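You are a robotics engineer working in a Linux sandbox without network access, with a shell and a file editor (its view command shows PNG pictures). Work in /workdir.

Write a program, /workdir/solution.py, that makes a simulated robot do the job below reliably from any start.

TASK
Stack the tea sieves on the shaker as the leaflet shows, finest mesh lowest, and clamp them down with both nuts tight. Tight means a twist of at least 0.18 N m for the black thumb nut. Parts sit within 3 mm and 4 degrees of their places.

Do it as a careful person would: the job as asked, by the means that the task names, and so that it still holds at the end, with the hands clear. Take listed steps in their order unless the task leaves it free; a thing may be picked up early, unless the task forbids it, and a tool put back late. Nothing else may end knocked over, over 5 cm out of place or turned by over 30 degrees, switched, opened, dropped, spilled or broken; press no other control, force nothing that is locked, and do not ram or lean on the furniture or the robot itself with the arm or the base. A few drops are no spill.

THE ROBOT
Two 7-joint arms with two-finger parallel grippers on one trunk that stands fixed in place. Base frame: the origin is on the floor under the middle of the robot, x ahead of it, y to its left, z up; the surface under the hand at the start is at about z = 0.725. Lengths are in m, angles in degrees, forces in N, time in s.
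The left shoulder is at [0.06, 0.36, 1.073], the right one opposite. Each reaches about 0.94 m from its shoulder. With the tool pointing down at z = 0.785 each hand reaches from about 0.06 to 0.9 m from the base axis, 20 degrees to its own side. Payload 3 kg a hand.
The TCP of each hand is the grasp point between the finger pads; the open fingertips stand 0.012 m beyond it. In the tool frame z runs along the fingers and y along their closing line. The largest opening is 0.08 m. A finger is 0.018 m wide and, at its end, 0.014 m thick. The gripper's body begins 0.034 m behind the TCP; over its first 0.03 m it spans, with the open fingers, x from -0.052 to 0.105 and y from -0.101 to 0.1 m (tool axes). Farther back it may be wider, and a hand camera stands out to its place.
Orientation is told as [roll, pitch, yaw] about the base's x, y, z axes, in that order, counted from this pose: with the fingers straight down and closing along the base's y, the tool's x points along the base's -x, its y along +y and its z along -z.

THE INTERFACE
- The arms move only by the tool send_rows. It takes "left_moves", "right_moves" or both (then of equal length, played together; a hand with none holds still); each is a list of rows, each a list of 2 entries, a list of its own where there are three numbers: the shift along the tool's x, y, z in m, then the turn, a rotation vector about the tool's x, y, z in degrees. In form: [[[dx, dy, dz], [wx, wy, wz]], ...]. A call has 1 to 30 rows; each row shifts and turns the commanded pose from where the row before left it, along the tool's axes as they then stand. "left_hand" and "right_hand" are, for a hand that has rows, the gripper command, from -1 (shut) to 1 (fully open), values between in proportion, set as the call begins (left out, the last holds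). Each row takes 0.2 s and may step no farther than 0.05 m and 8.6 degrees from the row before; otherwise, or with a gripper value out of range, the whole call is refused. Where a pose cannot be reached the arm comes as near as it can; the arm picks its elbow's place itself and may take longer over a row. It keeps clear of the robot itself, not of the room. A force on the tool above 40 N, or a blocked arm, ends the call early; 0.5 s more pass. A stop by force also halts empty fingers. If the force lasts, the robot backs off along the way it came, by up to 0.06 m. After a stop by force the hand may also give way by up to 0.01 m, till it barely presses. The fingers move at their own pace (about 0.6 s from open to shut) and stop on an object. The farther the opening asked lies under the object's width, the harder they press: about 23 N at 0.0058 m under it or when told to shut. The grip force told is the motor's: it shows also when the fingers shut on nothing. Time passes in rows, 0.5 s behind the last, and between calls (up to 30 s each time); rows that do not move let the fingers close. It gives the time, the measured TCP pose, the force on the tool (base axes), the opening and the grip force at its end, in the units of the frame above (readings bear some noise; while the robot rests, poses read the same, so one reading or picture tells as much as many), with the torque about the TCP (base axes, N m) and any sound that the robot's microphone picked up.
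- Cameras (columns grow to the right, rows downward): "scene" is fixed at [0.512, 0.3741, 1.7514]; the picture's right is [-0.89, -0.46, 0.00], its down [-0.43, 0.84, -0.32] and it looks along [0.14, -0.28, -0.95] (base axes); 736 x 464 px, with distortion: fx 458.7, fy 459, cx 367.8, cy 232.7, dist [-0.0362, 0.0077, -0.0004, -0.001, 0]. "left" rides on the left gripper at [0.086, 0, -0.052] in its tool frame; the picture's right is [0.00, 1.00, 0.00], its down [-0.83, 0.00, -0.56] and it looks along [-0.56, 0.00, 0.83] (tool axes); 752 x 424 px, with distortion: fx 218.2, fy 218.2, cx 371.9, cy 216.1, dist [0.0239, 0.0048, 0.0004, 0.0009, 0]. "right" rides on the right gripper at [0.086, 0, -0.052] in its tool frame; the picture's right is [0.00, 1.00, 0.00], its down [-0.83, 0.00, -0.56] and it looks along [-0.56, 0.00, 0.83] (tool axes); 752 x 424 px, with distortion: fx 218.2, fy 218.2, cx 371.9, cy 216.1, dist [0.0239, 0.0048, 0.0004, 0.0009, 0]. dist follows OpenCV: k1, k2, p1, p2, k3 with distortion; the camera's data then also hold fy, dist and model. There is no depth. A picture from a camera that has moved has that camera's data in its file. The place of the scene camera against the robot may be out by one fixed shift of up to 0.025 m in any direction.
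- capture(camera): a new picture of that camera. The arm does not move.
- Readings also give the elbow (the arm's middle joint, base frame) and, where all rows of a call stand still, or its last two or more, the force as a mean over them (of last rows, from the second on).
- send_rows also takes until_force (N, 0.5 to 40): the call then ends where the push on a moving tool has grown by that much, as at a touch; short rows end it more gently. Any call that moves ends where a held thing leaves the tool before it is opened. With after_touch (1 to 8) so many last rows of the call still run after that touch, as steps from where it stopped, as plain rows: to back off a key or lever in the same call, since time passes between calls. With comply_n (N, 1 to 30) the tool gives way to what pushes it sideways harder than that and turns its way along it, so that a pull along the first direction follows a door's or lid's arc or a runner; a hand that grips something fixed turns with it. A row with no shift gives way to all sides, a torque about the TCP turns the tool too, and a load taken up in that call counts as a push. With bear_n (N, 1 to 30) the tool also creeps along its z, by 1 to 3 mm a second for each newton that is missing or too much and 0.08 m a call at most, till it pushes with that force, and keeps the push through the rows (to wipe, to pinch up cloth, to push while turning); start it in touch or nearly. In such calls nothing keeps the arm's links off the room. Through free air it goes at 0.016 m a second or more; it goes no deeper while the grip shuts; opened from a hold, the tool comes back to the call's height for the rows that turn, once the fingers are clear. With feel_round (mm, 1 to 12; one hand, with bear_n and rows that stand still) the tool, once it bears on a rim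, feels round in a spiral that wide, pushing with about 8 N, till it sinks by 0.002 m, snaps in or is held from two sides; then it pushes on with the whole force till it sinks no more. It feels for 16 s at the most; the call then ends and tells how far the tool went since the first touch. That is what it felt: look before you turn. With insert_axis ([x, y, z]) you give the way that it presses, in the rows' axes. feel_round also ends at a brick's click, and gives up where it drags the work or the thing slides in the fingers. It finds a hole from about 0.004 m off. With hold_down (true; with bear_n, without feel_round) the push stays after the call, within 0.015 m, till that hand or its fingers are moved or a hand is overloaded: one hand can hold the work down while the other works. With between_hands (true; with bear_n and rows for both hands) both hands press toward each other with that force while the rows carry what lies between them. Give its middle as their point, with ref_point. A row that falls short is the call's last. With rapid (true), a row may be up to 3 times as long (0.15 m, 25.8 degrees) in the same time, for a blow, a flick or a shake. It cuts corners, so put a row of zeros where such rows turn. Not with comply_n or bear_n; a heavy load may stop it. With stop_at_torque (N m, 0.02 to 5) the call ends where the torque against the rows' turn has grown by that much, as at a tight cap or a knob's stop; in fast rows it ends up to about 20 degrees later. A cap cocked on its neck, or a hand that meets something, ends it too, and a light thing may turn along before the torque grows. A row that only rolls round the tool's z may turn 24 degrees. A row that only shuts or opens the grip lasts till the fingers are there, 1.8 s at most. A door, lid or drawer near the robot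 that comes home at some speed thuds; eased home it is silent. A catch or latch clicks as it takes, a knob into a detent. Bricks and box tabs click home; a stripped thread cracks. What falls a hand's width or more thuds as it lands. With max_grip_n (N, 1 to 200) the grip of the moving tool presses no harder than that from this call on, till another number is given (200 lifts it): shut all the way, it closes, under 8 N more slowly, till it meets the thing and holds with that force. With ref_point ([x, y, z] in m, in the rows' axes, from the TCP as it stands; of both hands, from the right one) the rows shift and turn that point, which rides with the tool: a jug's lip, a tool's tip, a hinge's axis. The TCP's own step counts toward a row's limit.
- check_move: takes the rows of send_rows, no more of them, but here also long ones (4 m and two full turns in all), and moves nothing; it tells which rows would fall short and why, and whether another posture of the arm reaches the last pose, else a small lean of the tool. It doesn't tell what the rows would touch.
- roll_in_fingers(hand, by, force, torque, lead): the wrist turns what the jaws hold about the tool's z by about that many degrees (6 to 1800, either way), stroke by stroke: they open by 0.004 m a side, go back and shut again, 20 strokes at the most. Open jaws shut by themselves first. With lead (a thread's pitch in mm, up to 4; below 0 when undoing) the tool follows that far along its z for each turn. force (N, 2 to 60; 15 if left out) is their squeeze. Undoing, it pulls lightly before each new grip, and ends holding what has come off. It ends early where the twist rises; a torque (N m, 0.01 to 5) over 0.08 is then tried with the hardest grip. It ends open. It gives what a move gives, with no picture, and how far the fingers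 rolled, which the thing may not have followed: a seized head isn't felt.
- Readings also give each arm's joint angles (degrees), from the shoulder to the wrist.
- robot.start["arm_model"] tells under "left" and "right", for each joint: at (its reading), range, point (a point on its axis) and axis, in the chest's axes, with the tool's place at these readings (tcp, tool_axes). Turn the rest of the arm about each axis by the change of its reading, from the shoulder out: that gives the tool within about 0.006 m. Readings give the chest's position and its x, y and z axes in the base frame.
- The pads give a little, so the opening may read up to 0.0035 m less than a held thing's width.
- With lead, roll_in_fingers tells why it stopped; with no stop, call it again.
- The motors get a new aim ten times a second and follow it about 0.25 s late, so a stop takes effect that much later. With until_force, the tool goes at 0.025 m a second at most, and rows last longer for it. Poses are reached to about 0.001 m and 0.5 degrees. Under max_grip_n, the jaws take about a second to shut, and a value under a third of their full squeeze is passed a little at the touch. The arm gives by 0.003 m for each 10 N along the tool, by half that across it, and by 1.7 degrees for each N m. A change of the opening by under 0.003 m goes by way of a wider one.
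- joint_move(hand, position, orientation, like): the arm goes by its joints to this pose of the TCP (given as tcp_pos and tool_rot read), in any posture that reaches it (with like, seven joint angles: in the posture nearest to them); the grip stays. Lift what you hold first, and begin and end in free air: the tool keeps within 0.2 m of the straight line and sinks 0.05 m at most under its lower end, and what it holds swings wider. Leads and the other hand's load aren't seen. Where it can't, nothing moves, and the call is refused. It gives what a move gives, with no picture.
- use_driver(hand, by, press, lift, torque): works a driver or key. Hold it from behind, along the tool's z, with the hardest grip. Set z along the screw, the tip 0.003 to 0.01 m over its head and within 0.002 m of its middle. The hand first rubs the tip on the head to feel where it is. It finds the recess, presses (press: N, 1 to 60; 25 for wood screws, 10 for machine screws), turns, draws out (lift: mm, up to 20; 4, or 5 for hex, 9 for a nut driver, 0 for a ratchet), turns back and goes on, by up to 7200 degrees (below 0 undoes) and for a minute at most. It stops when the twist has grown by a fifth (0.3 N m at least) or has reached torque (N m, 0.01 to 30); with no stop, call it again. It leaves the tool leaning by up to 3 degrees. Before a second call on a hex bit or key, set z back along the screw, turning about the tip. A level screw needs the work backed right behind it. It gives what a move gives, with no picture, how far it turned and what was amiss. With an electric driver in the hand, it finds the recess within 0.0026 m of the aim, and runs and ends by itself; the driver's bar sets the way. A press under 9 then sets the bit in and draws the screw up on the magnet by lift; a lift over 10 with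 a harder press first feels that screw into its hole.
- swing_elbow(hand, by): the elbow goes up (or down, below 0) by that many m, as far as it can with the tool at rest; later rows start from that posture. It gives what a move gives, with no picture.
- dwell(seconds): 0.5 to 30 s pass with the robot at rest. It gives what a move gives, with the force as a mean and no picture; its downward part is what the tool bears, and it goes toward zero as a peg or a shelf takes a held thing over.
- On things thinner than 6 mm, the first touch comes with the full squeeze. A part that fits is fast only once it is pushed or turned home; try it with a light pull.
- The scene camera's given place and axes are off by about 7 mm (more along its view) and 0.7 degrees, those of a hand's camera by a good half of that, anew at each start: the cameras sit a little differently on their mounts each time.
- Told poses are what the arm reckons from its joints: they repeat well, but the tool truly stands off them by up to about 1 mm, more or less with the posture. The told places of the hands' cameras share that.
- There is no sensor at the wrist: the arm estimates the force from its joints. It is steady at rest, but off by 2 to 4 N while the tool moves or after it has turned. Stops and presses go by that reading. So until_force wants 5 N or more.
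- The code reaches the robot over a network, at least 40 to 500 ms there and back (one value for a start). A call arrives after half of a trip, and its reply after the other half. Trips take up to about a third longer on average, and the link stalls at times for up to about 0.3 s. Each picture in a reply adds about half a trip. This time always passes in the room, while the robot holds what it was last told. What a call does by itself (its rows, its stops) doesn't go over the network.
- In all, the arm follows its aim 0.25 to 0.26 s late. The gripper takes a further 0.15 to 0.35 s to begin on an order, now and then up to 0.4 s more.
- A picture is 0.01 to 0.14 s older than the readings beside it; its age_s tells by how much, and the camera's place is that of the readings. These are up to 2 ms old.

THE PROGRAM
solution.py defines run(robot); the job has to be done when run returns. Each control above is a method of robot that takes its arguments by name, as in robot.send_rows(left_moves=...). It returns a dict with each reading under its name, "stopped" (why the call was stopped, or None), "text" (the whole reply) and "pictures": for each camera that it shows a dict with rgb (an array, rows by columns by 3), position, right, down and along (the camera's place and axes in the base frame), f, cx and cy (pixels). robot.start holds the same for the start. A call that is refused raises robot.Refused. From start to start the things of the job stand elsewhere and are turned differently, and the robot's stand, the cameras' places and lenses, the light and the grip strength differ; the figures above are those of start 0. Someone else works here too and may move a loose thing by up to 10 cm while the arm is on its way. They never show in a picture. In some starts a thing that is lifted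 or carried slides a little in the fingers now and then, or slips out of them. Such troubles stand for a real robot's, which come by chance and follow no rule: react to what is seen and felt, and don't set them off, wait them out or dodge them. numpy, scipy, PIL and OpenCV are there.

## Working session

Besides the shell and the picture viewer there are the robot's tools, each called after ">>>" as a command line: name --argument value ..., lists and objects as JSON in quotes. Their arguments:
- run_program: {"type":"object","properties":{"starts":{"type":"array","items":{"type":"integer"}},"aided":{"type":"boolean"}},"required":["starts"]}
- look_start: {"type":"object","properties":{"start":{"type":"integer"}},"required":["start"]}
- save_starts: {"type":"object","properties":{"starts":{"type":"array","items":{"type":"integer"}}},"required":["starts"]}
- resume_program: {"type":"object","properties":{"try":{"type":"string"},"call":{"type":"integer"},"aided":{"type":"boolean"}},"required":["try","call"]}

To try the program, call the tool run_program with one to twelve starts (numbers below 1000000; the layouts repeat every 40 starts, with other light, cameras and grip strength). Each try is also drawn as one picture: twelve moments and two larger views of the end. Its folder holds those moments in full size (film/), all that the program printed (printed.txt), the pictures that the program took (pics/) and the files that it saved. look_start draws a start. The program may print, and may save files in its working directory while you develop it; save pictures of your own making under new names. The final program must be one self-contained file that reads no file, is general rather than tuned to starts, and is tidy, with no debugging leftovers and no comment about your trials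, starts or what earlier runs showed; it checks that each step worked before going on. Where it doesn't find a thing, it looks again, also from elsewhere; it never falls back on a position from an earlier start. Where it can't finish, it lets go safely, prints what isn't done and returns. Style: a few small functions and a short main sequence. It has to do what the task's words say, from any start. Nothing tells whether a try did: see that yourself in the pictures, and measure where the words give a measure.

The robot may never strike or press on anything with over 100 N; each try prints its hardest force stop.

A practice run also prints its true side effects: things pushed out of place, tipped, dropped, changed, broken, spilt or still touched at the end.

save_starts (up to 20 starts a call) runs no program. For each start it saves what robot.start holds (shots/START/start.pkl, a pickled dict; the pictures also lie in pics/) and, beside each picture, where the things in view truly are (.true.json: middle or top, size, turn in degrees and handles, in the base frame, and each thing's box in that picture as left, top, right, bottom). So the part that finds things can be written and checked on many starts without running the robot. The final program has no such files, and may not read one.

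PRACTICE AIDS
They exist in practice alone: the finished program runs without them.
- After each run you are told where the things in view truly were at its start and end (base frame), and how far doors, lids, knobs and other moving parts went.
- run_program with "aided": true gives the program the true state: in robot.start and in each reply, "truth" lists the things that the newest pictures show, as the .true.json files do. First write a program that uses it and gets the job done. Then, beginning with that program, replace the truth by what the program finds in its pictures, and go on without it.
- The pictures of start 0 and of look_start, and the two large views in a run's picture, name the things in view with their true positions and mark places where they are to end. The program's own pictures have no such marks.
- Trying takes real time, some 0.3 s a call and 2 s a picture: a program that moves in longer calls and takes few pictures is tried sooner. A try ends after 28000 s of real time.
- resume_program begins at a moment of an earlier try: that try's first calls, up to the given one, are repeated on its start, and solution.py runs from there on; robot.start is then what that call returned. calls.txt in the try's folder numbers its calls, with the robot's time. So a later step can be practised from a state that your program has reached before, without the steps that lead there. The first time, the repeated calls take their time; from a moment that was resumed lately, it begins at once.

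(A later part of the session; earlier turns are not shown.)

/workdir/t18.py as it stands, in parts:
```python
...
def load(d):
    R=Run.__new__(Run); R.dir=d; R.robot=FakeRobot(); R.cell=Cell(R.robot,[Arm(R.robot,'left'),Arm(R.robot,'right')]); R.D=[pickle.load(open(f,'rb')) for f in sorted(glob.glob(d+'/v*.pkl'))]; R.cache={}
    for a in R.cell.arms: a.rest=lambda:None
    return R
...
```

```bash
cd /workdir; cat src/c_arm.py; cat wrapper.py; cat lg.sh
```

```text
# ---------------------------------------------------------------- the arms

UPPER_ARM, FOREARM, FOREARM_BEND = 0.3266, 0.3928, 0.2116
MOUNT = np.array([[0, -0.8273, -0.5618, 0.086], [1, 0, 0, 0], [0, -0.5618, 0.8273, -0.052], [0, 0, 0, 1]])
FOREARM_BALLS = np.array([(0, 0, 0.052), (0, 0.04, 0.054), (0, 0.078, 0.054), (0.05, 0.092, 0.036), (0.09, 0.088, 0.035),
                          (0.13, 0.08, 0.036), (0.17, 0.05, 0.048), (0.22, 0, 0.06), (0.28, 0, 0.06)])
Posture = namedtuple("Posture", "elbow wrist fore inward roll room")


def hand_balls(sign):
    """Balls that cover the gripper's body, its camera and the wrist, in the tool frame."""
    body = [(0, y, -h, r) for h, r in ((0.055, 0.023), (0.082, 0.031)) for y in np.linspace(r - 0.103, 0.103 - r, 9)]
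    body += [(x, y, -0.043, 0.009) for x in (-0.011, 0.011) for y in (-0.093, 0.093)]
    camera = [(x, 0, -0.065, 0.024) for x in (-0.034, 0.05, 0.091)] + [(-0.043, 0, -0.044, 0.009)]
    wrist = [(0, 0, -h, 0.047) for h in (0.13, 0.17, 0.21, 0.25, 0.28)] + [(0, sign * 0.06, -0.13, 0.036)]
    return np.array(body + camera + wrist)


def finger_balls(opening):
    """Balls that cover the fingers, in the tool frame."""
    back = ((0.004, 0.008), (0.010, 0.008), (0.013, 0), (0.016, -0.007), (0.019, -0.014), (0.022, -0.021), (0.022, -0.03))
    half = np.array([(x, opening / 2 + y, z, 0.004) for x in (-0.005, 0.005) for y, z in back]
                    + [(x, opening / 2 + y, 0.011, 0.001) for x in (-0.008, 0.008) for y in (0.001, 0.013)])
    return np.vstack([half, half * (1, -1, 1, 1)])


class Arm:
    """One arm: its readings, a model of its links with the elbow up, and its plain moves."""

    def __init__(self, robot, side):
        self.robot, self.side = robot, side
        self.sign = 1 if side == "left" else -1
        self.shoulder = np.array([0.06, 0.36 * self.sign, 1.073])
        self.camera_fix = np.eye(4)
        self.load = self.in_hand = None
        self.take(robot.start)

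    def take(self, reply):
        self.reply = reply
        self.pose = pose(self.read("tcp_pos")) @ DOWN
        self.pose[:3, :3] = Rotation.from_euler("xyz", self.read("tool_rot"), degrees=True).as_matrix() @ DOWN[:3, :3]
        self.opening, self.roll = float(self.read("opening")), float(self.read("joint angles")[6])
        return reply

    def read(self, name):
        return np.array(self.reply[f"{self.side}_{name}"])

    def posture(self, poses):
        """Where the links lie at these tool poses, the wrist's roll, and the room to the joints' limits (below 0: out of reach)."""
        tcp, axis = poses[..., :3, 3], poses[..., :3, 2]
        fore = outward = unit((tcp - self.shoulder) * (1, 1, 0))
        for _ in range(4):
            lead = fore + 0.15 * outward
            offset = unit(lead - dot(lead, axis) * axis)
            wrist = tcp - 0.207 * axis - 0.088 * offset
            span = np.linalg.norm(wrist - self.shoulder, axis=-1, keepdims=True)
            along = (wrist - self.shoulder) / span
            above = unit(UP - dot(UP, along) * along)
            angle = np.arccos(np.clip((FOREARM ** 2 + span ** 2 - UPPER_ARM ** 2) / (2 * FOREARM * span), -1, 1))
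            fore = np.cos(angle + FOREARM_BEND) * along - np.sin(angle + FOREARM_BEND) * above
        roll = self.sign * np.degrees(np.arctan2(-dot(offset, poses[..., :3, 1]), -dot(offset, poses[..., :3, 0])))[..., 0]
        roll = (roll + 225) % 360 - 225
        room = np.minimum.reduce([0.708 - span[..., 0], span[..., 0] - 0.235, (144 - np.abs(roll + 45)) / 500,
                                  (dot(fore, offset)[..., 0] + 0.02) / 4])
        elbow = wrist - FOREARM * (np.cos(angle) * along - np.sin(angle) * above)
        return Posture(elbow, wrist, fore, self.sign * np.cross(axis, offset), roll, room)

    def clearance(self, solids, poses):
        """The smallest gap between the solids and the hand, wrist or forearm."""
        arm = self.posture(poses)
        links = arm.wrist[..., None, :] + FOREARM_BALLS[:, :2] @ np.stack([-arm.fore, arm.inward], -2)
        return np.minimum((distance(solids, links) - FOREARM_BALLS[:, 2]).min(-1) - 0.012,
                          gaps(solids, poses, hand_balls(self.sign)) - 0.003)

    def line(self, start, goal, step=0.035, turn=8.0, roll=None):
        """Poses along a straight move; the wrist rolls the way that its joint allows."""
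        tip = swing(start[:3, 2], goal[:3, 2])
        spin = turn_of(inverse(pose(turn=tip) @ start) @ goal)[2]
        roll = self.posture(start).roll if roll is None else roll
        spin += 360 * np.round((self.sign * (roll - self.posture(goal).roll) - spin) / 360)
        shift = goal[:3, 3] - start[:3, 3]
        count = int(max(np.linalg.norm(shift) / step, np.hypot(np.linalg.norm(tip), spin) / turn)) + 1
        share = np.arange(1, count + 1) / count
        poses = spun(share, tip) @ start @ spun(share * spin)
        poses[:, :3, 3] = start[:3, 3] + np.outer(share, shift)
        return poses

    def play(self, poses, opening=None, start=None, **options):
        """Runs through the poses, counted from start or from where the tool is; returns why it was stopped, or None."""
        steps = inverse(np.concatenate([[self.pose if start is None else start], poses[:-1]])) @ poses
        rows = [[step[:3, 3].tolist(), turn.tolist()] for step, turn in zip(steps, turn_of(steps))]
        if opening is not None:
            options[f"{self.side}_hand"] = opening / 0.04 - 1
        for first in range(0, len(rows), 30):
            if self.take(self.robot.send_rows(**{f"{self.side}_moves": rows[first:first + 30]}, **options))["stopped"]:
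                break
        if self.load and ("left the tool" in str(self.reply["stopped"]) or self.opening < self.load.kind.width[0]):
            self.load.pose, self.load.lost, self.load = self.pose @ self.in_hand, True, None
            raise Trouble("it slipped out of the fingers")
        return self.reply["stopped"]

    def slide(self, goal, step=0.02, **options):
        return self.play(self.line(self.pose, goal, step), **options)

    def settle(self, goal):
        """Goes to the goal, and once more if friction left the tool off it."""
        self.slide(goal)
        if np.linalg.norm(goal[:3, 3] - self.pose[:3, 3]) > 0.0007:
            self.slide(goal)

    def is_at(self, goal):
        return np.linalg.norm(goal[:3, 3] - self.pose[:3, 3]) < 0.006 and np.linalg.norm(turn_of(inverse(goal) @ self.pose)) < 3

    def grip(self, opening):
        return self.play(np.array([self.pose]), opening)

    def rest(self):
        self.take(self.robot.dwell(seconds=0.5))

    def press(self, **options):
        """Bears straight down on what is under the tool."""
        self.play(np.array([self.pose] * 3), bear_n=8, insert_axis=(-UP @ self.pose[:3, :3]).tolist(), **options)

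    def is_wound(self):
        """Whether the shoulder or the forearm has come round to the far side of its range."""
        return np.abs(self.read("joint angles")[[0, 2, 4]]).max() > 90

    def unwind(self, goal):
        """Rises into free air, leaning whichever way lets it, and goes on by the joints to the goal, in a posture like the first."""
        for tilt in ((0, 0), *all_ways(40)) * 2:
            if self.pose[2, 3] < 1.13:
                self.slide(moved(self.pose @ pose(turn=(*tilt, 0)), UP * (1.16 - self.pose[2, 3])), until_force=15)
        turn = Rotation.from_matrix((goal @ DOWN)[:3, :3]).as_euler("xyz", degrees=True)
        with suppress(self.robot.Refused):
            if self.pose[2, 3] > 1.08:
                self.take(self.robot.joint_move(hand=self.side, position=goal[:3, 3].tolist(), orientation=turn.tolist(),
                                                like=list(self.robot.start[f"{self.side}_joint angles"])))

    def raise_elbow(self):
        if np.linalg.norm(self.read("elbow") - self.posture(self.pose).elbow) > 0.05:
            self.take(self.robot.swing_elbow(hand=self.side, by=0.3))
import sys; sys.path.insert(0,'/workdir')
import main, dev
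def run(robot):
    main.run(dev.install(robot))
#!/bin/bash
# lg.sh run [width] [max lines]
grep -v "elbow\|TXT" /workdir/runs/$1/log.txt | sed 's/ cpu.*//' | cut -c1-${2:-170} | head -${3:-40}
```

```bash
cd /workdir; python3 -c "
import cv2, numpy as np, json
names=['247_right','254_right','261_right','268_right','276_right','286_right','295_right','302_right']
ims=[]
for n in names:
    im=cv2.imread(f'runs/054_start427/pics/{n}.png'); cv2.putText(im,n,(5,20),0,0.7,(0,255,255),2); ims.append(im)
    j=json.load(open(f'runs/054_start427/pics/{n}.json')); print(n, {k:np.round(j[k],3).tolist() for k in ('position','along','right')})
cv2.imwrite('v/m427.png', np.vstack([np.hstack(ims[i:i+2]) for i in range(0,8,2)]))
"; cat dev.py | head -80; cat src/b_world.py
```

```text
247_right {'position': [0.643, -0.353, 0.847], 'along': [0.191, 0.528, -0.827], 'right': [-0.938, 0.346, 0.004]}
254_right {'position': [0.634, -0.185, 1.002], 'along': [0.095, 0.551, -0.829], 'right': [-0.986, 0.164, -0.004]}
261_right {'position': [0.635, -0.186, 1.004], 'along': [0.108, 0.552, -0.827], 'right': [-0.985, 0.174, -0.013]}
268_right {'position': [0.525, -0.339, 0.845], 'along': [0.426, 0.361, -0.83], 'right': [-0.64, 0.768, 0.005]}
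276_right {'position': [0.512, -0.313, 0.843], 'along': [0.531, 0.196, -0.824], 'right': [-0.343, 0.939, 0.003]}
286_right {'position': [0.564, -0.365, 0.843], 'along': [0.196, 0.531, -0.825], 'right': [-0.94, 0.342, -0.003]}
295_right {'position': [0.508, -0.283, 0.843], 'along': [0.561, 0.003, -0.828], 'right': [0.0, 1.0, 0.004]}
302_right {'position': [0.508, -0.283, 0.843], 'along': [0.565, 0.003, -0.825], 'right': [-0.0, 1.0, 0.003]}
"""logging and truth stand-ins"""
import sys,time,pickle,functools,os
import main
from main import *
np.set_printoptions(precision=4,suppress=True,linewidth=200)
class Tap:
    def __init__(s,robot):
        s.r=robot; s.start=robot.start; s.Refused=robot.Refused; s.n=0; s.t=0; s.last=None; s.t0=time.time(); s.pics=0
    def __getattr__(s,k):
        f=getattr(s.r,k)
        def g(**kw):
            try: rep=f(**kw)
            except s.Refused as e: log('  REFUSED',k,str(e)[:300]); raise
            s.n+=1; s.t=rep.get('t',s.t); s.last=rep
            if rep.get('stopped') and 'as much as was asked' not in rep['stopped']: log('  STOP',k,rep['stopped'][:110])
            for l in rep['text'].split('\n'):
                if k not in('capture','swing_elbow') and l and not l.startswith(('left_','right_','chest','t:','left j','right j','stop')): log('  TXT',l[:200])
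            return rep
        return g
TAP=None; CELL=None; STACK=[]
def log(*a):
    with open('log.txt','a') as f: print('[%d t%.0f r%.0f]'%(TAP.n,TAP.t,time.time()-TAP.t0),*a,file=f)
def rpy(P): return np.round(turn_of(P),1)
def wrap(name,show=None):
    f=getattr(main,name)
    @functools.wraps(f)
    def g(*a,**k):
        STACK.append(name); t=time.process_time()
        if name in('spot','track_shaker'): SUP[:]=[0]
        try:
            r=f(*a,**k)
            if show: log(name,show(r,*a,**k),'cpu %.1f'%(time.process_time()-t))
            return r
        finally: STACK.pop()
    setattr(main,name,g)
def desc(pl): return pl and '%s c%.1f t%.0f/%.0f goal %s'%(pl.arm.side[0],pl.cost,180-tilt_of(pl.pick),180-tilt_of(pl.place),pl.goal[:3,3].round(3))
def ps(P): return None if P is None else '%s tilt %.1f'%(P[:3,3],tilt_of(P))
def install(robot):
    global TAP
    TAP=Tap(robot)
    C=main.Cell
    def mk(*a,**k):
        global CELL
        CELL=C(*a,**k); return CELL
    main.Cell=mk
    init=View.__init__
    def vinit(s,arm,*a):
        init(s,arm,*a); s.truth=TAP.last.get('truth'); s.no=TAP.pics; TAP.pics+=1
        d=dict(side=arm.side,tool=s.tool,opening=s.opening,picture=s.picture,truth=s.truth,where=list(STACK),load=arm.load and arm.load.name,in_hand=arm.in_hand,
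               parts={p.name:(p.pose,p.seated,p.lost,p.turned) for p in CELL.parts},shaker=CELL.shaker,leaflet=CELL.leaflet,fix=arm.camera_fix,call=TAP.n,now=NOW[0])
        pickle.dump(d,open('v%03d.pkl'%s.no,'wb'))
    View.__init__=vinit
    for n in ('survey','search','put','views_of','overview','check_load','turn_nut','let_go','lay_ready','shove'): wrap(n)
    def err(p,P,views):
        T=things([v for v in views if v.truth],p.name)
        if P is None or not T: return ps(P)
        ctr=P[:3,3]+P[:3,2]*T[0]['size'][2]/2; T=min(T,key=lambda t:np.linalg.norm(t['centre']-ctr))
        return 'err %s tilt %.1f/%d'%(((ctr-T['centre'])*1e3+(0,0,.9)).round(1),tilt_of(P),T['tilt'])
    wrap('spot',lambda r,c,p,g,v:'%s v%d %s %.2f %s moved %s'%(p.name,v[-1].no,STACK[-3:-1],max(SUP),err(p,r,v),None if r is None else ((r-g)[:3,3]*1e3).round(1)))
    wrap('find_parts',lambda r,c,v,*a:''.join('\n      %s %s %s'%(p.name,'LOST' if p.lost else p.pose[:3,3].round(3),'' if p.lost else err(p,p.pose,v)) for p in c.parts if not p.seated))
    bf=main.best_fit
    def bf2(c,p,g,v,shift,t):
        r=bf(c,p,g,v,shift,t)
        if shift>.005: log('near',p.name,[x.no for x in v],'%.2f'%r[0],(r[1]-c.shaker)[:3,3].round(3),err(p,r[1],v),v and colour_of(p.kind,r[1],v))
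        return r
    wrap('sightings',lambda r,c,p,v,*a:'%s v%d %s'%(p.name,v[0].no,[((at-c.shaker)[:3,3].round(2).tolist(),col) for at,col in r if col==p.colour or not a][:3] if a else ''))
    wrap('track_shaker',lambda r,c,p,v:'%.2f %s %.2f'%(SUP[-1],c.shaker[:2,3],turn_of(c.shaker)[2]))
    wrap('calibrate',lambda r,c,a,v:'%.2f n%d %s %s %s'%(r,len(v),c.shaker[:2,3],a.camera_fix[:3,3],turn_of(a.camera_fix)))
    wrap('axis_of',lambda r,c,n,*a:'off %s z %.4f turned %d'%((r-c.shaker@n.seat)[:2,3]*1e3,n.pose[2,3],n.turned))
    wrap('pick',lambda r,c,p,pl:'%s %s opening %.4f rise %.4f depth %.4f'%(p.name,desc(pl),pl.arm.opening,pl.rise,(inverse(pl.arm.in_hand)@pose((0,0,.012)))[2,3]))
    wrap('go_down',lambda r,c,pl,tool,*sl:'short %s op %.4f F %s at %s'%(((pl.arm.pose-backed_off(tool,-pl.rise))[:3,3]*1e3).round(1),pl.arm.opening,pl.arm.read('ft_force'),(pl.arm.pose-c.shaker)[:3,3]))
    wrap('lower',lambda r,arm,place,l:'%s off %s F %s'%(r,(arm.pose-place)[:3,3]*1e3,arm.read('ft_force')))
    wrap('relay_plan',lambda r,c,p:'%s %s'%(p.name,desc(r)))
    wrap('turn_over_plan',lambda r,c,p:'%s %s'%(p.name,desc(r)))
    wrap('fallen_fit',lambda r,c,p,g,v:'%s %s %.2f %s %s'%(p.name,[x.no for x in v],r[0],(r[1]-c.shaker)[:3,3].round(3),err(p,r[1],v)))
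    wrap('shove_plan',lambda r,c,p:'%s %s'%(p.name,desc(r)))
    wrap('felt',lambda r,arm,axis,tool:'%s -> %s F %s Tz %.2f'%(((r-axis)[:2,3]*1e3).round(1),(r[:2,3]*1e3).round(1),arm.read('ft_force'),arm.read('ft_torque')[2]))
    wrap('lean_of',lambda r,c,a:'%s %s %.2f %s'%(a.side,r*1e3,SUP[-1],stack(c.shaker[:2,3].round(2))))
    wrap('stroke_plan',lambda r,c,p:'%s %s lean %.0f sweep %d'%(p.name,r[0].side,180-tilt_of(r[1]),r[2]))
    wrap('slips',lambda r,arm,*a:'%s %s Tz %s'%(r,OPEN[-10:],TZ[-14:]))


# ---------------------------------------------------------------- the parts and the room

# The edges that a thing shows. Circles are (x, y, z, radius, side), walls (x, y, foot, top, radius), lines their two ends.
Shape = namedtuple("Shape", "circles walls lines", defaults=((), (), ()))
NEAR, ALL, FAR = 1, 0, -1


def rectangle(x, y, z):
    corners = [(x, y, z), (-x, y, z), (-x, -y, z), (x, -y, z)]
    return list(zip(corners, corners[1:] + corners[:1]))


SHAKER_SHAPE = Shape([(0, 0, 0.005, 0.0558, FAR), (0, 0, 0, 0.0558, NEAR), (0, 0, 0.005, 0.0495, NEAR), (0, 0, 0, 0.0495, FAR)]
                     + [(0, y, ROD_TOP - BASE_Z, 0.003, ALL) for y in (ROD_Y, -ROD_Y)],
                     [(0, y, 0.01, ROD_TOP - BASE_Z, ROD_R) for y in (ROD_Y, -ROD_Y)], rectangle(0.0703, 0.10, -0.0033))
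LEAFLET_SHAPE = Shape(lines=[(a[::-1], b[::-1]) for a, b in rectangle(0.16, 0.21, -0.003)])
SIEVE_SHAPE = Shape([(0, 0, 0.038, 0.0533, ALL), (0, 0, 0.037, 0.049, ALL), (0, 0, 0.0078, 0.0533, NEAR)], [(0, 0, 0.008, 0.038, 0.0533)])
LID_SHAPE = Shape([(0, 0, 0.011, 0.0529, FAR), (0, 0, 0.0096, 0.0527, NEAR), (0, 0, 0.0287, 0.0198, ALL), (0, 0, 0.011, 0.0198, NEAR)],
                  [(0, 0, 0.012, 0.028, 0.0198)])
BAR_SHAPE = Shape([(x, 0, 0.01, 0.0049, ALL) for x in (ROD_Y, -ROD_Y)], (), rectangle(0.092, 0.014, 0.01) + rectangle(0.092, 0.014, 0)
                  + [(a, a[:2] + (0.01,)) for a, _ in rectangle(0.092, 0.014, 0)])
NUT_SHAPE = Shape([(0, 0, 0.016, 0.0152, ALL), (0, 0, 0.006, 0.0159, ALL), (0, 0, 0.016, 0.004, ALL), (0, 0, 0, 0.004, ALL),
                   (0, 0, 0, 0.0075, ALL)], [(0, 0, 0.006, 0.015, 0.016)])
HUES = {"blue": 215, "green": 123, "yellow": 48, "red": 4}


def all_ways(*angles):
    """Tilts by these angles about y and about x, either way."""
    return tuple((angle * x, angle * y) for angle in angles for x, y in ((0, 1), (0, -1), (1, 0), (-1, 0)))


@dataclass(frozen=True)
class Kind:
    """A sort of part. Its frame lies at the middle of its foot; solids are (height of the centre, half sizes or radius and half height)."""
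    shape: Shape
    solids: tuple
    patch: tuple
    holds: tuple
    leans: tuple
    width: tuple
    opening: float
    lead_in: float
    tilts: tuple = all_ways(6)
    is_round: bool = True


SIEVE = Kind(SIEVE_SHAPE, solids=((0.019, (0.053, 0.019)),), patch=(0.051, 0, 0.027), holds=((0, 0.051, 0.024), (0, -0.051, 0.024)),
             leans=(0, 10, 20, 30), width=(0.001, 0.009), opening=0.024, lead_in=0.008)
LID = Kind(LID_SHAPE, solids=((0.0055, (0.053, 0.0055)), (0.02, (0.02, 0.009))), patch=(0.012, 0, 0.028), holds=((0, 0, 0.020),),
           leans=(0, 10, 20, 30), width=(0.034, 0.044), opening=0.056, lead_in=0.008)
BAR = Kind(BAR_SHAPE, solids=((0.005, (0.092, 0.014, 0.005)),), patch=(0.009, 0, 0.01),
           holds=((0, 0, 0.01), (0.025, 0, 0.01), (-0.025, 0, 0.01)),
           leans=(0, 10, 20, 30), width=(0.023, 0.032), opening=0.038, lead_in=0.027, tilts=all_ways(6)[:2], is_round=False)
NUT = Kind(NUT_SHAPE, solids=((0.011, (0.0155, 0.005)), (0.003, (0.0075, 0.003))), patch=(0.009, 0, 0.013), holds=((0, 0, 0.012),),
           leans=(0, 10, 15, 20, 25, 30, 35, 40, 45), width=(0.026, 0.035), opening=0.043, lead_in=0.010,
           tilts=all_ways(28))
NUT_BACK, OVER = replace(NUT, holds=((0, 0, 0.0085),), leans=(0, 10, 20)), pose((0, 0, 0.016), (180, 0, 0))
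KNOB = replace(LID, opening=0.066, is_round=False)
ON_EDGE = tuple(90 * spun(np.arange(0, 360, 45))[:, :2, 0])


@dataclass(eq=False)
class Part:
    """A part, its seat in the shaker's frame, and where it was last seen."""
    name: str
    kind: Kind
    colour: str
    seat: np.ndarray
    pose: np.ndarray = None
    lost: bool = True
    seated: bool = False
    turned: float = 0.0
    tight: bool = False

    @property
    def sunk(self):
        """How far a nut has gone down its thread."""
        return min(self.turned * PITCH / 360, THREAD_RUN)

    @property
    def place(self):
        return moved(self.seat, -UP * self.sunk)


def kit():
    """The parts in the leaflet's order: the pan, then the sieves from the finest mesh up, the lid, the bar and the nuts."""
    parts = [Part("pan", SIEVE, "steel", np.eye(4))]
    parts += [Part(f"{colour} sieve", SIEVE, colour, pose((0, 0, i * SIEVE_STEP))) for i, colour in enumerate(HUES, 1)]
    parts += [Part("lid", LID, "black", pose((0, 0, 0.150))), Part("clamp bar", BAR, "steel", pose((0, 0, 0.179), (0, 0, 90)))]
    return parts + [Part(f"{side} nut", NUT, "black", pose((0, y, 0.196))) for side, y in (("left", ROD_Y), ("right", -ROD_Y))]


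def aligned(kind, goal, at):
    """The goal, turned about its axis as far as the part's shape allows to match the part's pose."""
    offset = inverse(goal) @ at
    yaw = np.degrees(np.arctan2(offset[1, 0] - offset[0, 1], offset[0, 0] + offset[1, 1]))
    return goal @ spun(yaw if kind.is_round else 180 * round(yaw / 180))


def solids_of(kind, at):
    return [(at @ pose((0, 0, z)), np.array(half)) for z, half in kind.solids]


def room_round(shaker):
    """The table and the board, then what stands round them, as boxes."""
    boxes = [((0, 0, TABLE_Z - 0.5), (2, 2, 0.5)), ((*BOARD_CENTRE, TABLE_Z), (*BOARD_HALF, BOARD_Z - TABLE_Z)),
             ((-0.03, -0.56, TABLE_Z), (0.19, 0.145, 0.04)), ((0.35, -0.58, TABLE_Z), (0.18, 0.16, 0.18)),
             ((0.1, 0.84, 1), (0.3, 0.2, 1))]
    return [(pose(shaker[:3, 3] * (1, 1, 0) + centre), np.array(half)) for centre, half in boxes]


def shaker_solids(shaker):
    rig = [((0, 0, -0.0195), (0.07, 0.10, 0.0165)), ((0, 0, -0.0015), (0.056, 0.0015))]
    rig += [((0, y, 0.103), (ROD_R, 0.103)) for y in (ROD_Y, -ROD_Y)]
    return [(shaker @ pose(centre), np.array(half)) for centre, half in rig]


def distance(solids, points):
    """The signed distance from each point to the nearest solid."""
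    best = np.full(points.shape[:-1], np.inf, np.float32)
    points = points.astype(np.float32)
    for at, half in solids:
        x, y, z = np.moveaxis((points - at[:3, 3].astype(np.float32)) @ at[:3, :3].astype(np.float32), -1, 0)
        over = [np.abs(c) - np.float32(h) for c, h in zip((x, y, z) if len(half) == 3 else (np.hypot(x, y), z), half)]
        outside = np.sqrt(sum(np.maximum(o, 0) ** 2 for o in over))
        best = np.minimum(best, outside + np.minimum(np.maximum.reduce(over), 0))
    return best


def balls_of(kind):
    """Balls (x, y, z, radius) that fill the rim of a part."""
    z, (size, *_, radius) = kind.solids[0]
    if not kind.is_round:
        return np.array([(x, y, z, radius) for x in np.linspace(-0.087, 0.087, 19) for y in (-0.009, 0.009)])
    angles = np.arange(0, 2 * np.pi, radius / size * 0.7)
    return np.array([((size - radius) * np.cos(a), (size - radius) * np.sin(a), z, radius) for a in angles])


def gaps(solids, poses, balls):
    return (distance(solids, apply(poses, balls[:, :3])) - balls[:, 3]).min(-1)
```

View /workdir/v/m427.png

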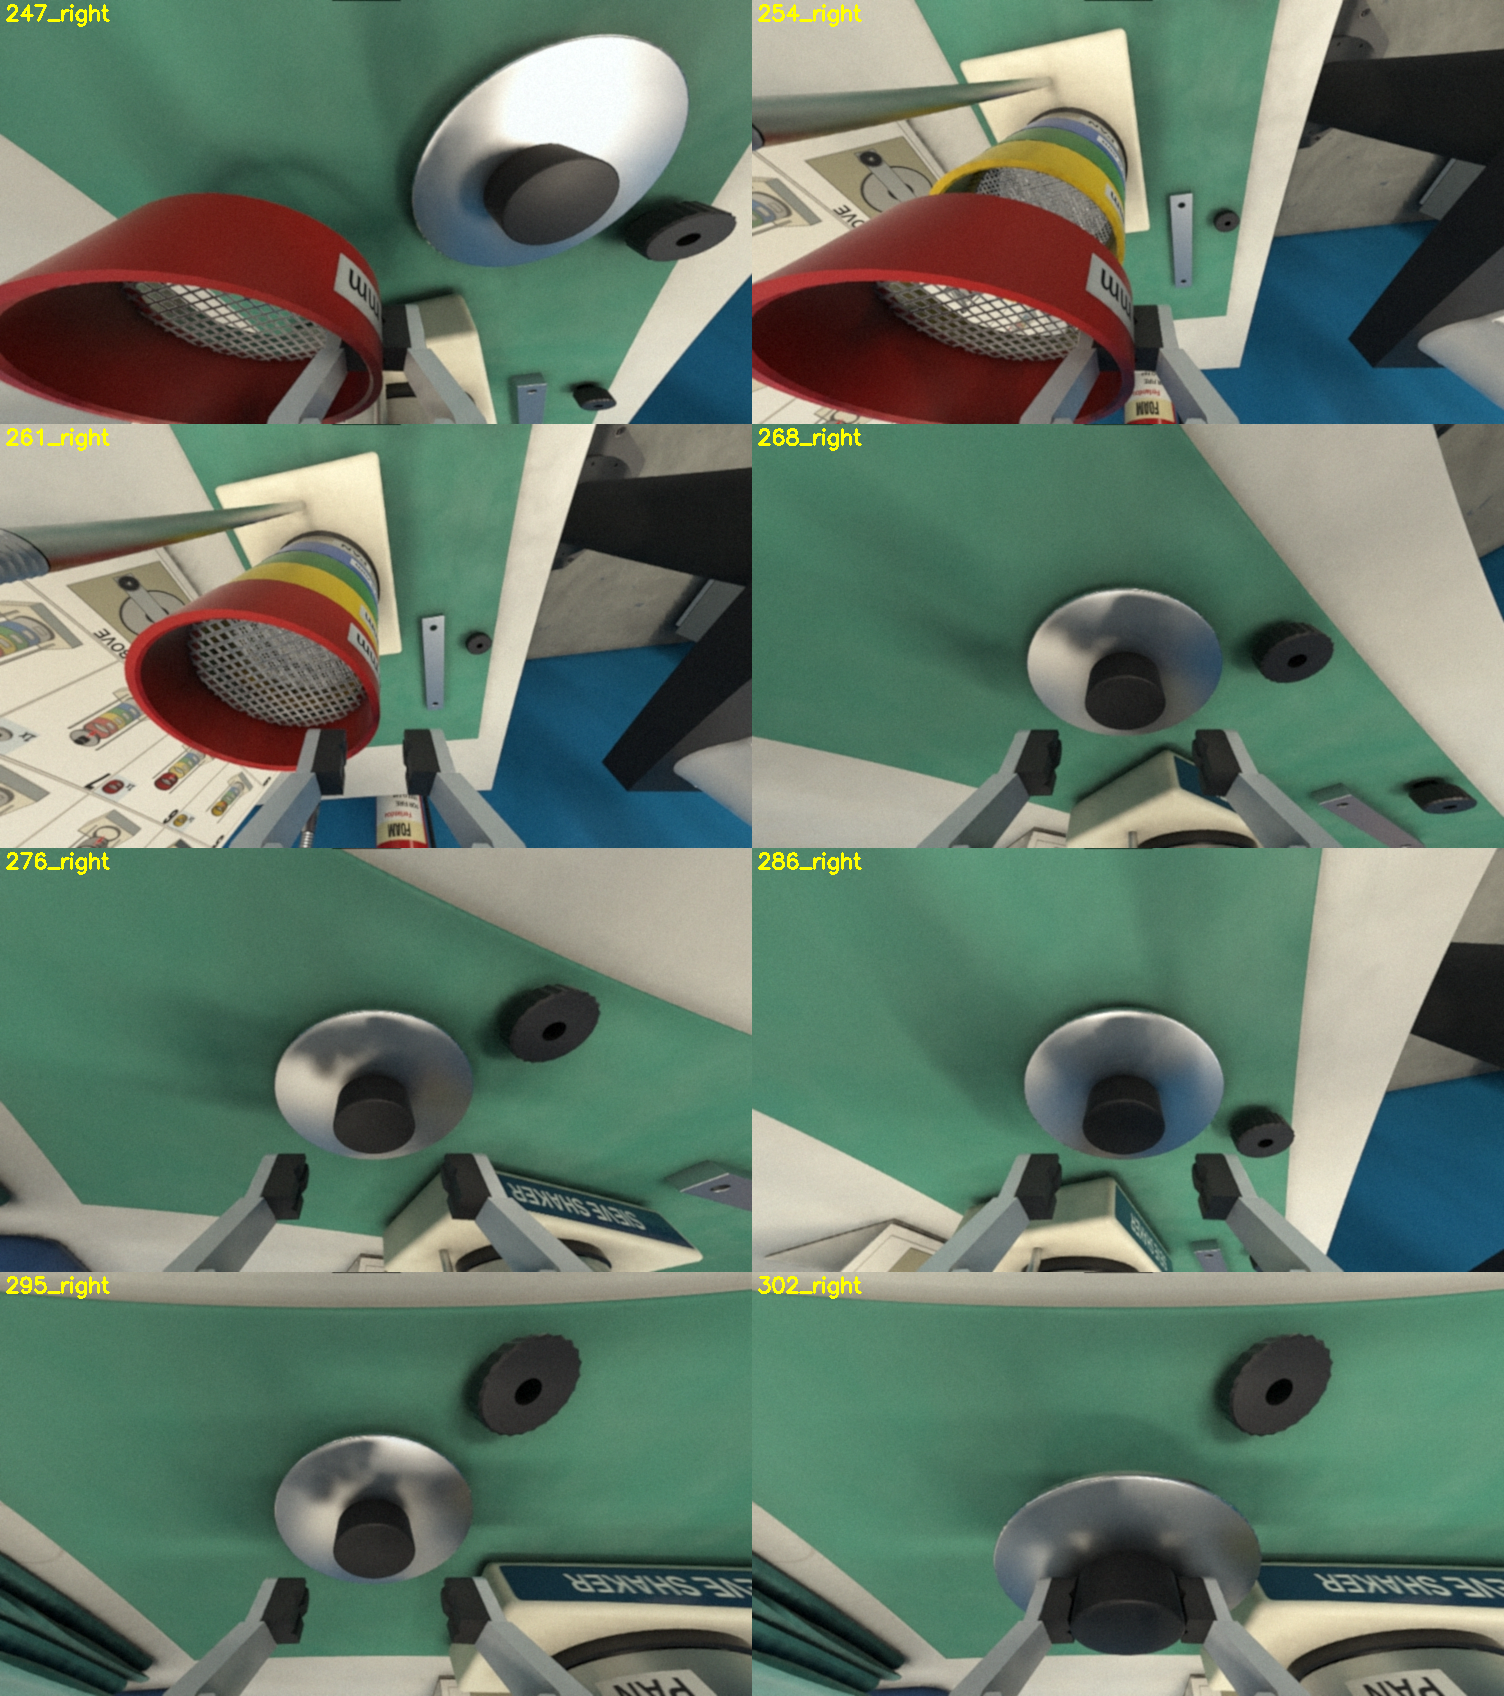

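```bash
cd /workdir; cp main.py final_054.py; mkdir -p src_v6 && cp src/*.py src_v6/; cp wrapper.py solution.py; sed -n 80,140p dev.py; cat src/d_plan.py
```

```text
    wrap('slips',lambda r,arm,*a:'%s %s Tz %s'%(r,OPEN[-10:],TZ[-14:]))
    ft=main.fit
    def ft2(*a,**k):
        r=ft(*a,**k); SUP.append(r[1]); return r
    main.fit=ft2
    re_=Arm.raise_elbow
    def re2(s):
        e0=s.read('elbow')-s.posture(s.pose).elbow; n=TAP.n; re_(s)
        if TAP.n>n: log('  elbow',s.side,e0.round(3),'->',(s.read('elbow')-s.posture(s.pose).elbow).round(3),s.pose[:3,3].round(2))
    Arm.raise_elbow=re2
    uw=Arm.unwind
    def uw2(s,goal):
        j=s.read('joint angles'); n=TAP.n; uw(s,goal); log('  UNWIND',s.side,j,'->',s.read('joint angles') if TAP.n>n else 'REFUSED',s.is_at(goal))
    Arm.unwind=uw2
    take=Arm.take
    def tk(s,rep):
        old=getattr(s,'reply',None) and (s.is_wound(),s.read('joint angles'),s.pose[:3,3].round(2))
        r=take(s,rep)
        if old and not old[0] and s.is_wound(): log('  WOUND',s.side,STACK[-2:],old[1],old[2],'->',s.read('joint angles'),s.pose[:3,3].round(2))
        OPEN.append(round(s.opening*1e4)); TZ.append(round(100*s.read('ft_torque')[2])); return r
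    Arm.take=tk
    play=Arm.play; LAST=[]
    def pl(s,poses,*a,**k):
        LAST[:]=[s,poses[-1]]; return play(s,poses,*a,**k)
    Arm.play=pl
    def tr(s,msg):
        Exception.__init__(s,msg)
        if LAST: a,g=LAST; log('!! %s | %s off %s rot %s F %s op %.4f room %.3f %s'%(msg,a.side,((a.pose-g)[:3,3]*1e3).round(1),turn_of(a.pose@inverse(g)).round(1),a.read('ft_force'),a.opening,a.posture(g).room,str(a.reply.get('stopped'))[:60]),a.read('joint angles'))
    Trouble.__init__=tr
    pers=main.persist
    def p2(cell,step,part):
        NOW[0]=part.name; log('==',step.__name__,part.name); pickle.dump(state(cell),open('state_%d.pkl'%TAP.n,'wb')); return pers(cell,step,part)
    main.persist=p2
    return TAP
OPEN=[]; TZ=[]; NOW=[None]; SUP=[0]
def state(c): return dict(shaker=c.shaker,leaflet=c.leaflet,room=c.room,parts=[(p.pose,p.seated,p.turned,p.lost) for p in c.parts],fix=[a.camera_fix for a in c.arms])
NAMES={'pan':'sieve pan','lid':'sieve lid','left nut':'black thumb nut','right nut':'black thumb nut'}
def things(views,name): return [t for v in views for t in v.truth if t['name']==NAMES.get(name,name)]
def true_pose(kind,t,sh):
    h=t['size'][2]; tilt=t['tilt'] if t['tilt']<90 else 180-t['tilt']
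    P=pose(t['centre'])
    if tilt>=1:
        q=np.array(t['centre'][:2])-sh-BOARD_CENTRE; o=np.abs(q)-BOARD_HALF; d=np.zeros(3)
        if kind is BAR: d[0]=np.sign(q[0])
        else: k=np.argmax(o); d[k]=np.sign(q[k])
        P=P@pose(turn=np.cross(UP,d)*tilt)
    return P@spun(t['yaw'])@pose((0,0,-h/2))

def restore(robot,path,seated=()):
    st=pickle.load(open(path,'rb')); c=main.Cell(robot,[Arm(robot,'left'),Arm(robot,'right')])
    c.shaker,c.leaflet,c.room=st['shaker'],st['leaflet'],st['room']
    for p,q in zip(c.parts,st['parts']): p.pose,p.seated,p.turned,p.lost=q
    for a,f in zip(c.arms,st['fix']): a.camera_fix=f
    for p in c.parts:
        if p.name in seated: p.pose,p.seated=c.shaker@p.seat,True
    return c
def stack(sh):
    T=[t for t in TAP.last.get('truth') or [] if t['centre'][2]>0.74 and np.hypot(*(np.array(t['centre'][:2])-sh))<.09 and t['name'] not in('sieve leaflet',) and 'rod' not in t['name']]
    T.sort(key=lambda t:t['centre'][2])
    return ' '.join('%s(%d,%d%s)'%(t['name'].replace('sieve','').strip()[:3],*np.round((np.array(t['centre'][:2])-sh)*1e3),(',t%d'%t['tilt'] if t['tilt'] else '')+(',z%.3f y%d'%(t['centre'][2],t['yaw']) if 'nut' in t['name'] else '')) for t in T)



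# ---------------------------------------------------------------- planning

APPROACH = 0.035
HOVER = 0.025
SAFE_GAP = 0.012
EASES = [(rise, roll) for rise in (0, 0.003) for roll in (0, -10, 10)] + [(0.0065, 0)]


@dataclass
class Plan:
    """One carry or shove: the tool's pose at the part, the part's and the tool's at the goal, and how far the hold is raised."""
    cost: float
    arm: Arm
    pick: np.ndarray
    goal: np.ndarray
    place: np.ndarray
    opening: float
    rise: float = 0.0


@dataclass
class Cell:
    """What is known of the workplace; balked holds the tool poses that were tried and not reached."""
    robot: object
    arms: list
    parts: list = field(default_factory=kit)
    room: list = field(default_factory=list)
    shaker: np.ndarray = None
    leaflet: np.ndarray = None
    balked: list = field(default_factory=list)

    def things(self, without=None, stacked=False, shaker=None):
        """The shaker, the leaflet and the parts as solids; with stacked, as they will be once the sieves and the lid are on."""
        shaker = self.shaker if shaker is None else shaker
        solids = shaker_solids(shaker) + [(self.leaflet, np.array([0.003, 0.21, 0.16]))] * (self.leaflet is not None)
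        for part in self.parts:
            if part is not without and not part.lost:
                solids += solids_of(part.kind, shaker @ part.place if part.seated or stacked and part.kind in (SIEVE, LID) else part.pose)
        return solids

    def solids(self, without=None, stacked=False):
        """Everything to keep clear of; while a part is lost, that takes in a layer all over the table."""
        layer = [(pose(TABLE_Z * UP), np.array([2, 2, 0.07]))] * any(part.lost for part in self.parts)
        return self.room + layer + self.things(without, stacked)

    def other(self, arm):
        return self.arms[1 - self.arms.index(arm)]


def holds_of(kind, rise=0.0, roll=0.0):
    """Tool poses in the part's frame: a row for each hold and lean, a column for each turn of the part."""
    holds = []
    for point in kind.holds:
        for lean in sorted({*kind.leans, *(-a for a in kind.leans)}):
            raised = np.add(point, UP * (rise + 0.005 * abs(np.sin(np.radians(lean)))))
            holds.append(pose(raised, (roll, 0, 0)) @ spun(lean, (0, 1, 0)) @ DOWN @ pose((0, 0, -0.005)))
    return spun(np.arange(0, 360, 10 if kind.is_round else 180)) @ np.array(holds)[:, None]


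def backed_off(tools, by):
    """The tool drawn back, as nearly upward as the fingers allow."""
    closing = tools[..., :3, 1]
    return moved(tools, unit(UP - dot(UP, closing) * closing) * by)


def pose_costs(cell, arm, solids, tools, opening, approach):
    """How awkward each tool pose is, with the way down to it; infinite where it is out of reach or touches something."""
    way = np.stack([tools, backed_off(tools, approach)], -3)
    room = arm.posture(way).room.min(-1)
    costs = np.full(room.shape, np.inf)
    way, spare = way[room > 0], room[room > 0]
    gap = arm.clearance(solids, way).min(-1)
    tips = gaps(solids, way, finger_balls(opening)).min(-1)
    cost = (np.interp(gap, (-0.005, 0, 0.025), (3.8, 1.5, 0)) + np.interp(tips, (-0.0005, 0.0015, 0.005), (2, 0.5, 0))
            + np.interp(spare, (0, 0.01, 0.035), (1.2, 0.6, 0)) + (180 - tilt_of(way[:, 0])) / 40)
    for balked in cell.balked:
        cost += 3 * (np.abs(way[:, 0] - balked) * (1, 1, 1, 10) < 0.3).all((1, 2))
    costs[room > 0] = np.where((gap > -0.005) & (tips > -0.0005), cost, np.inf)
    return costs


def plans_for(cell, solids, kind, start, goal, rise=0.0, roll=0.0):
    """Ways to carry a part from start to goal in one hand, the least awkward first."""
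    at_start, at_goal, plans = start @ holds_of(kind, rise, roll), goal @ holds_of(kind, rise), []
    for arm in cell.arms:
        picks = pose_costs(cell, arm, solids, at_start, kind.opening, APPROACH)
        for row in np.flatnonzero(np.isfinite(picks).any(1)):
            places = pose_costs(cell, arm, solids, at_goal[row], kind.opening, kind.lead_in + HOVER)
            first, last = arm.posture(at_start[row]).roll[:, None], arm.posture(at_goal[row]).roll
            total = picks[row][:, None] + places + np.abs(first - last) / 1500 + (np.abs(first + 45) + np.abs(last + 45)) / 2000
            i, j = np.unravel_index(total.argmin(), total.shape)
            off_centre = abs((inverse(start) @ at_start[row, 0])[0, 3]) * (not kind.is_round)
            cost = total[i, j] + 20 * off_centre + 100 * rise + abs(roll) / 20 - 0.2 * arm.sign * (start[1, 3] + goal[1, 3])
            if np.isfinite(cost):
                plans.append(Plan(cost, arm, at_start[row, i], goal, at_goal[row, j], kind.opening, rise))
    return sorted(plans, key=lambda plan: plan.cost)


def first_routed(cell, part, plans):
    """The first plan for which there is also a way to the part and on to the goal."""
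    for plan in plans[:12]:
        arm, lifted = plan.arm, backed_off(plan.pick, APPROACH)
        hover = moved(plan.place, UP * (part.kind.lead_in + HOVER))
        load = np.vstack([finger_balls(part.kind.width[1]), load_balls(part.kind, inverse(plan.place) @ plan.goal)])
        if (route(cell, arm, cell.solids(part), parked(arm), lifted, finger_balls(part.kind.opening))
                and route(cell, arm, cell.solids(part), lifted, hover, load)):
            return plan
    return None


def plans_to_seat(cell, part, start):
    return plans_for(cell, cell.solids(part, stacked=part.kind in (BAR, NUT)), part.kind, start, cell.shaker @ part.seat)


def lies_free(cell, part, spots, margin):
    """At which of these poses the part lies wholly on the board, this far from all else."""
    balls = balls_of(part.kind)
    extent = np.abs(apply(spots, balls[:, :3])[..., :2] - cell.shaker[:2, 3] - BOARD_CENTRE) + balls[:, 3:]
    return (extent < BOARD_HALF - margin / 2).all((1, 2)) & (gaps(cell.room[2:] + cell.things(part), spots, balls) > margin)


def free_spots(cell, part):
    """Flat places on the board with room round them, the handiest first."""
    grid = np.mgrid[-0.124:0.13:0.02, -0.32:0.33:0.04].reshape(2, -1).T + cell.shaker[:2, 3] + BOARD_CENTRE
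    turns = spun([90] if part.kind.is_round else [90, 45, 0, 135])
    spots = (pose(np.c_[grid, np.full(len(grid), BOARD_Z)])[:, None] @ turns).reshape(-1, 4, 4)
    spots = spots[lies_free(cell, part, spots, 0.015)]
    from_front = np.linalg.norm(spots[:, :2, 3] - cell.shaker[:2, 3] - (-0.17, 0), axis=1)
    return spots[np.argsort(from_front + 0.5 * np.linalg.norm(spots[:, :2, 3] - part.pose[:2, 3], axis=1))]


def relay_plan(cell, part):
    """A way to lay the part on a free spot from which it can go to its seat, or None."""
    solids, spots = cell.solids(part), []
    for spot in free_spots(cell, part)[:80]:
        spots += [(onward.cost + 0.03 * len(spots), spot) for onward in plans_to_seat(cell, part, spot)[:1]]
        if len(spots) == 10:
            break
    spots = [spot for _, spot in sorted(spots, key=lambda entry: entry[0])]
    eases = [(plan.cost, ease) for ease in EASES for plan in plans_for(cell, solids, part.kind, part.pose, part.pose, *ease)[:1]]
    for _, ease in sorted(eases) + [(0, ease) for ease in EASES]:
        for spot in spots[:4]:
            plan = first_routed(cell, part, plans_for(cell, solids, part.kind, part.pose, spot, *ease))
            if plan:
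                return plan
    return None


def shoving_holds(kind, heading):
    """Tool poses and their opening for shoving a part along the heading's x: shut behind it, or gripping the bar's front end."""
    leaning = (spun([90, -90])[:, None] @ spun([0, 15, -15, 30, -30], (0, 1, 0)) @ DOWN).reshape(-1, 4, 4)
    yield heading @ pose((-kind.solids[0][1][0] - 0.024, 0, 0.016)) @ leaning, 0
    if kind is BAR:
        yield heading @ pose((0.055, 0, 0)) @ holds_of(BAR).reshape(-1, 4, 4), BAR.opening


def shove_plan(cell, part):
    """A straight shove along the board to where the part is easier to lift, or None; the bar goes only lengthwise."""
    kind, solids, plans = part.kind, cell.solids(part), []
    flat = pose((*part.pose[:2, 3], BOARD_Z), np.degrees(np.arctan2(part.pose[1, 0], part.pose[0, 0])) * UP)
    for heading, length in product(flat @ spun(np.arange(0, 360, 45 if kind.is_round else 180)), (0.04, 0.08, 0.12, 0.16)):
        steps = np.outer(np.linspace(0, length, 9), heading[:3, 0])
        goal = moved(flat, steps[-1])
        if lies_free(cell, part, moved(flat, steps[1:]), -0.002).all():
            for lift, arm, (tools, opening) in product(plans_for(cell, solids, kind, goal, goal)[:1], cell.arms, shoving_holds(kind, heading)):
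                paths = moved(tools, steps[:, None] * (1 if opening else 1 + 0.01 / length))
                costs = pose_costs(cell, arm, solids, paths, opening, APPROACH).max(0)
                path = paths[:, costs.argmin()]
                plans.append(Plan(costs.min() + lift.cost + 5 * length, arm, path[0], goal, path[-1], opening))
    return min((plan for plan in plans if np.isfinite(plan.cost)), key=lambda plan: plan.cost, default=None)


def turn_over_plan(cell, nut):
    """A way to lift an upturned nut by its back, or None."""
    base = nut.pose @ OVER
    return next(iter(plans_for(cell, cell.solids(nut), NUT_BACK, base, base)), None)


def knob_plan(cell, lid):
    """A hold on the lid's knob under the bar, as square to the bar as reach allows lest a finger catch under it; or None."""
    plans = []
    for aslant in (0, 20, -20, 30, -30):
        at = cell.shaker @ lid.seat @ spun(90 + aslant)
        plans += [(plan.cost + aslant ** 2 / 300, plan) for plan in plans_for(cell, cell.solids(lid), KNOB, at, at)[:1]]
    return min(plans, key=itemgetter(0), default=(0, None))[1]


def parked(arm):
    return pose((0.34, 0.45 * arm.sign, 1.22), (0, 0, -45 * arm.sign)) @ DOWN


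def load_balls(kind, in_hand):
    balls = balls_of(kind)
    return np.c_[apply(in_hand, balls[:, :3]), balls[:, 3]]


def route(cell, arm, solids, start, goal, balls, roll=None):
    """Stops for a way from start to goal that keeps the arm and the balls in its hand clear, as low as may be; or None."""
    def gap(poses):
        return np.minimum(arm.clearance(solids, poses), gaps(solids, poses, balls))

    def is_free(a, b, margin):
        key = a.tobytes(), b.tobytes()
        if key not in known:
            way = arm.line(a, b, 0.012, 4, roll if a is start else None)
            known[key] = arm.posture(way).room.min() > least_room and gap(way).min() > margin
        return known[key]

    ends, known = np.array([start, goal]), {}
    margins, least_room = np.minimum(gap(ends), SAFE_GAP) - 0.005, min(arm.posture(ends).room.min(), 0) - 0.004
    front, beside, corner = cell.shaker[:2, 3] + [(-0.17, 0), (-0.17, 0.15 * arm.sign), (-0.12, 0.18 * np.sign((start - cell.shaker)[1, 3]))]
    detours = [(0, []), (0.1, [front]), (0.1, [beside]), (0.13, [corner, front]), (0.4, [arm.shoulder[:2] + (0.42, 0)])]
    exits = [[(by, moved(end, by * way)) for way in (UP, -end[:3, 2])[:1 + (end[2, 2] > -0.98)]
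              for by in np.arange(0.04, 1.16 - end[2, 3], 0.04)] for end in (start, goal)]
    options = [(up + down + extra, first, vias, last)
               for up, first in [(0, start)] + exits[0] for down, last in [(0, goal)] + exits[1] for extra, vias in detours]
    for _, first, vias, last in sorted(options, key=lambda option: option[0]):
        middle = [first] + [moved(like, np.r_[via - like[:2, 3], 0]) for via, like in zip(vias, (first, last)[-len(vias):])] + [last]
        if ((first is start or is_free(start, first, margins[0])) and (last is goal or is_free(last, goal, margins[1]))
                and all(is_free(a, b, SAFE_GAP) for a, b in zip(middle, middle[1:]))):
            return middle[first is start:] + [goal] * (last is not goal)
    return None


def viewpoint(cell, arm, target, reach, yaw):
    """A free tool pose from which the camera sees the target from this far, turned about as asked; or None."""
    yaws = np.arange(-180, 180, 15)
    tools = spun(yaws)[:, None] @ spun(np.arange(-40, 41, 10), (0, 1, 0)) @ DOWN
    sight = tools[..., :3, :3] @ (-0.47, 0, 0.883)
    tools[..., :3, 3] = target - sight * reach - tools[..., :3, :3] @ MOUNT[:3, 3]
    solids = cell.solids()
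    costs = pose_costs(cell, arm, solids, tools, arm.opening, 0.01) + np.abs((yaws[:, None] - yaw + 180) % 360 - 180) / 60
    costs += 3 * (distance(solids, target - sight[..., None, :] * np.arange(0.05, reach, 0.01)[:, None]).min(-1) < 0.01)
    costs[np.minimum(arm.clearance(solids, tools), gaps(solids, tools, finger_balls(arm.opening))) < 0.02] = np.inf
    return tools.reshape(-1, 4, 4)[costs.argmin()] if np.isfinite(costs.min()) else None


def stroke_plan(cell, nut):
    """The best stroke for turning a nut down its rod: the arm, the tool's first pose in the nut's frame, and the sweep."""
    holds, best = holds_of(NUT)[:, ::-1], (-np.inf, None, None, 0)
    for arm in cell.arms:
        tools = moved(cell.shaker @ nut.seat @ holds, -0.007 * UP)
        costs, rolls = pose_costs(cell, arm, cell.solids(nut), tools, NUT.opening, APPROACH), arm.posture(tools).roll
        for row, first in zip(*np.nonzero(costs < 2.2)):
            cost, roll = np.roll(costs[row], -first), np.roll(rolls[row], -first)
            count = np.argmin(np.r_[(cost < 2.2) & (np.abs(np.diff(roll, prepend=roll[0])) < 40), False])
            if count > 8 and np.log(count) - cost[:count].mean() > best[0]:
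                best = (np.log(count) - cost[:count].mean(), arm, holds[row, first], 10 * (count - 1))
    if best[1] is None:
        raise Trouble("no hand has room to turn it")
    return best[1:]
```

>>> run_program --starts '[427]' --aided true

```text
start 427: the program ran to its end; ended at 981 s after 557 calls; force stops 0; side effects: none; picture: runs/055_start427/film.png
truly, at the start (base frame, m): sieve pan middle [0.575, -0.42, 0.752], turned -90.0 degrees; blue sieve middle [0.72, -0.42, 0.752], turned -90.0 degrees; green sieve middle [0.751, 0.141, 0.752], turned 104.0 degrees; yellow sieve middle [0.743, 0.297, 0.748], turned -45.0 degrees; red sieve middle [0.72, -0.29, 0.752], turned -90.0 degrees; sieve lid middle [0.592, -0.284, 0.747], turned -3.0 degrees; clamp bar middle [0.565, -0.11, 0.738], turned -90.0 degrees; black thumb nut middle [0.492, -0.247, 0.737], turned 61.0 degrees; black thumb nut middle [0.487, -0.038, 0.734], turned 64.0 degrees; sieve set board middle [0.65, -0.11, 0.729], turned -90.0 degrees; shaker base middle [0.7, -0.11, 0.854], turned -90.0 degrees
truly, at the end (base frame, m): sieve pan middle [0.701, -0.11, 0.788], turned -50.0 degrees; blue sieve middle [0.701, -0.109, 0.818], turned -69.0 degrees; green sieve middle [0.701, -0.11, 0.848], turned 84.0 degrees; yellow sieve middle [0.701, -0.111, 0.878], turned -85.0 degrees; red sieve middle [0.701, -0.111, 0.908], turned -80.0 degrees; sieve lid middle [0.701, -0.111, 0.933], turned 6.0 degrees; clamp bar middle [0.701, -0.111, 0.953], turned -91.0 degrees; black thumb nut middle [0.699, -0.186, 0.965], turned -31.0 degrees; black thumb nut middle [0.701, -0.034, 0.966], turned 92.0 degrees
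Done: the sieves are stacked and both nuts are tight.
```

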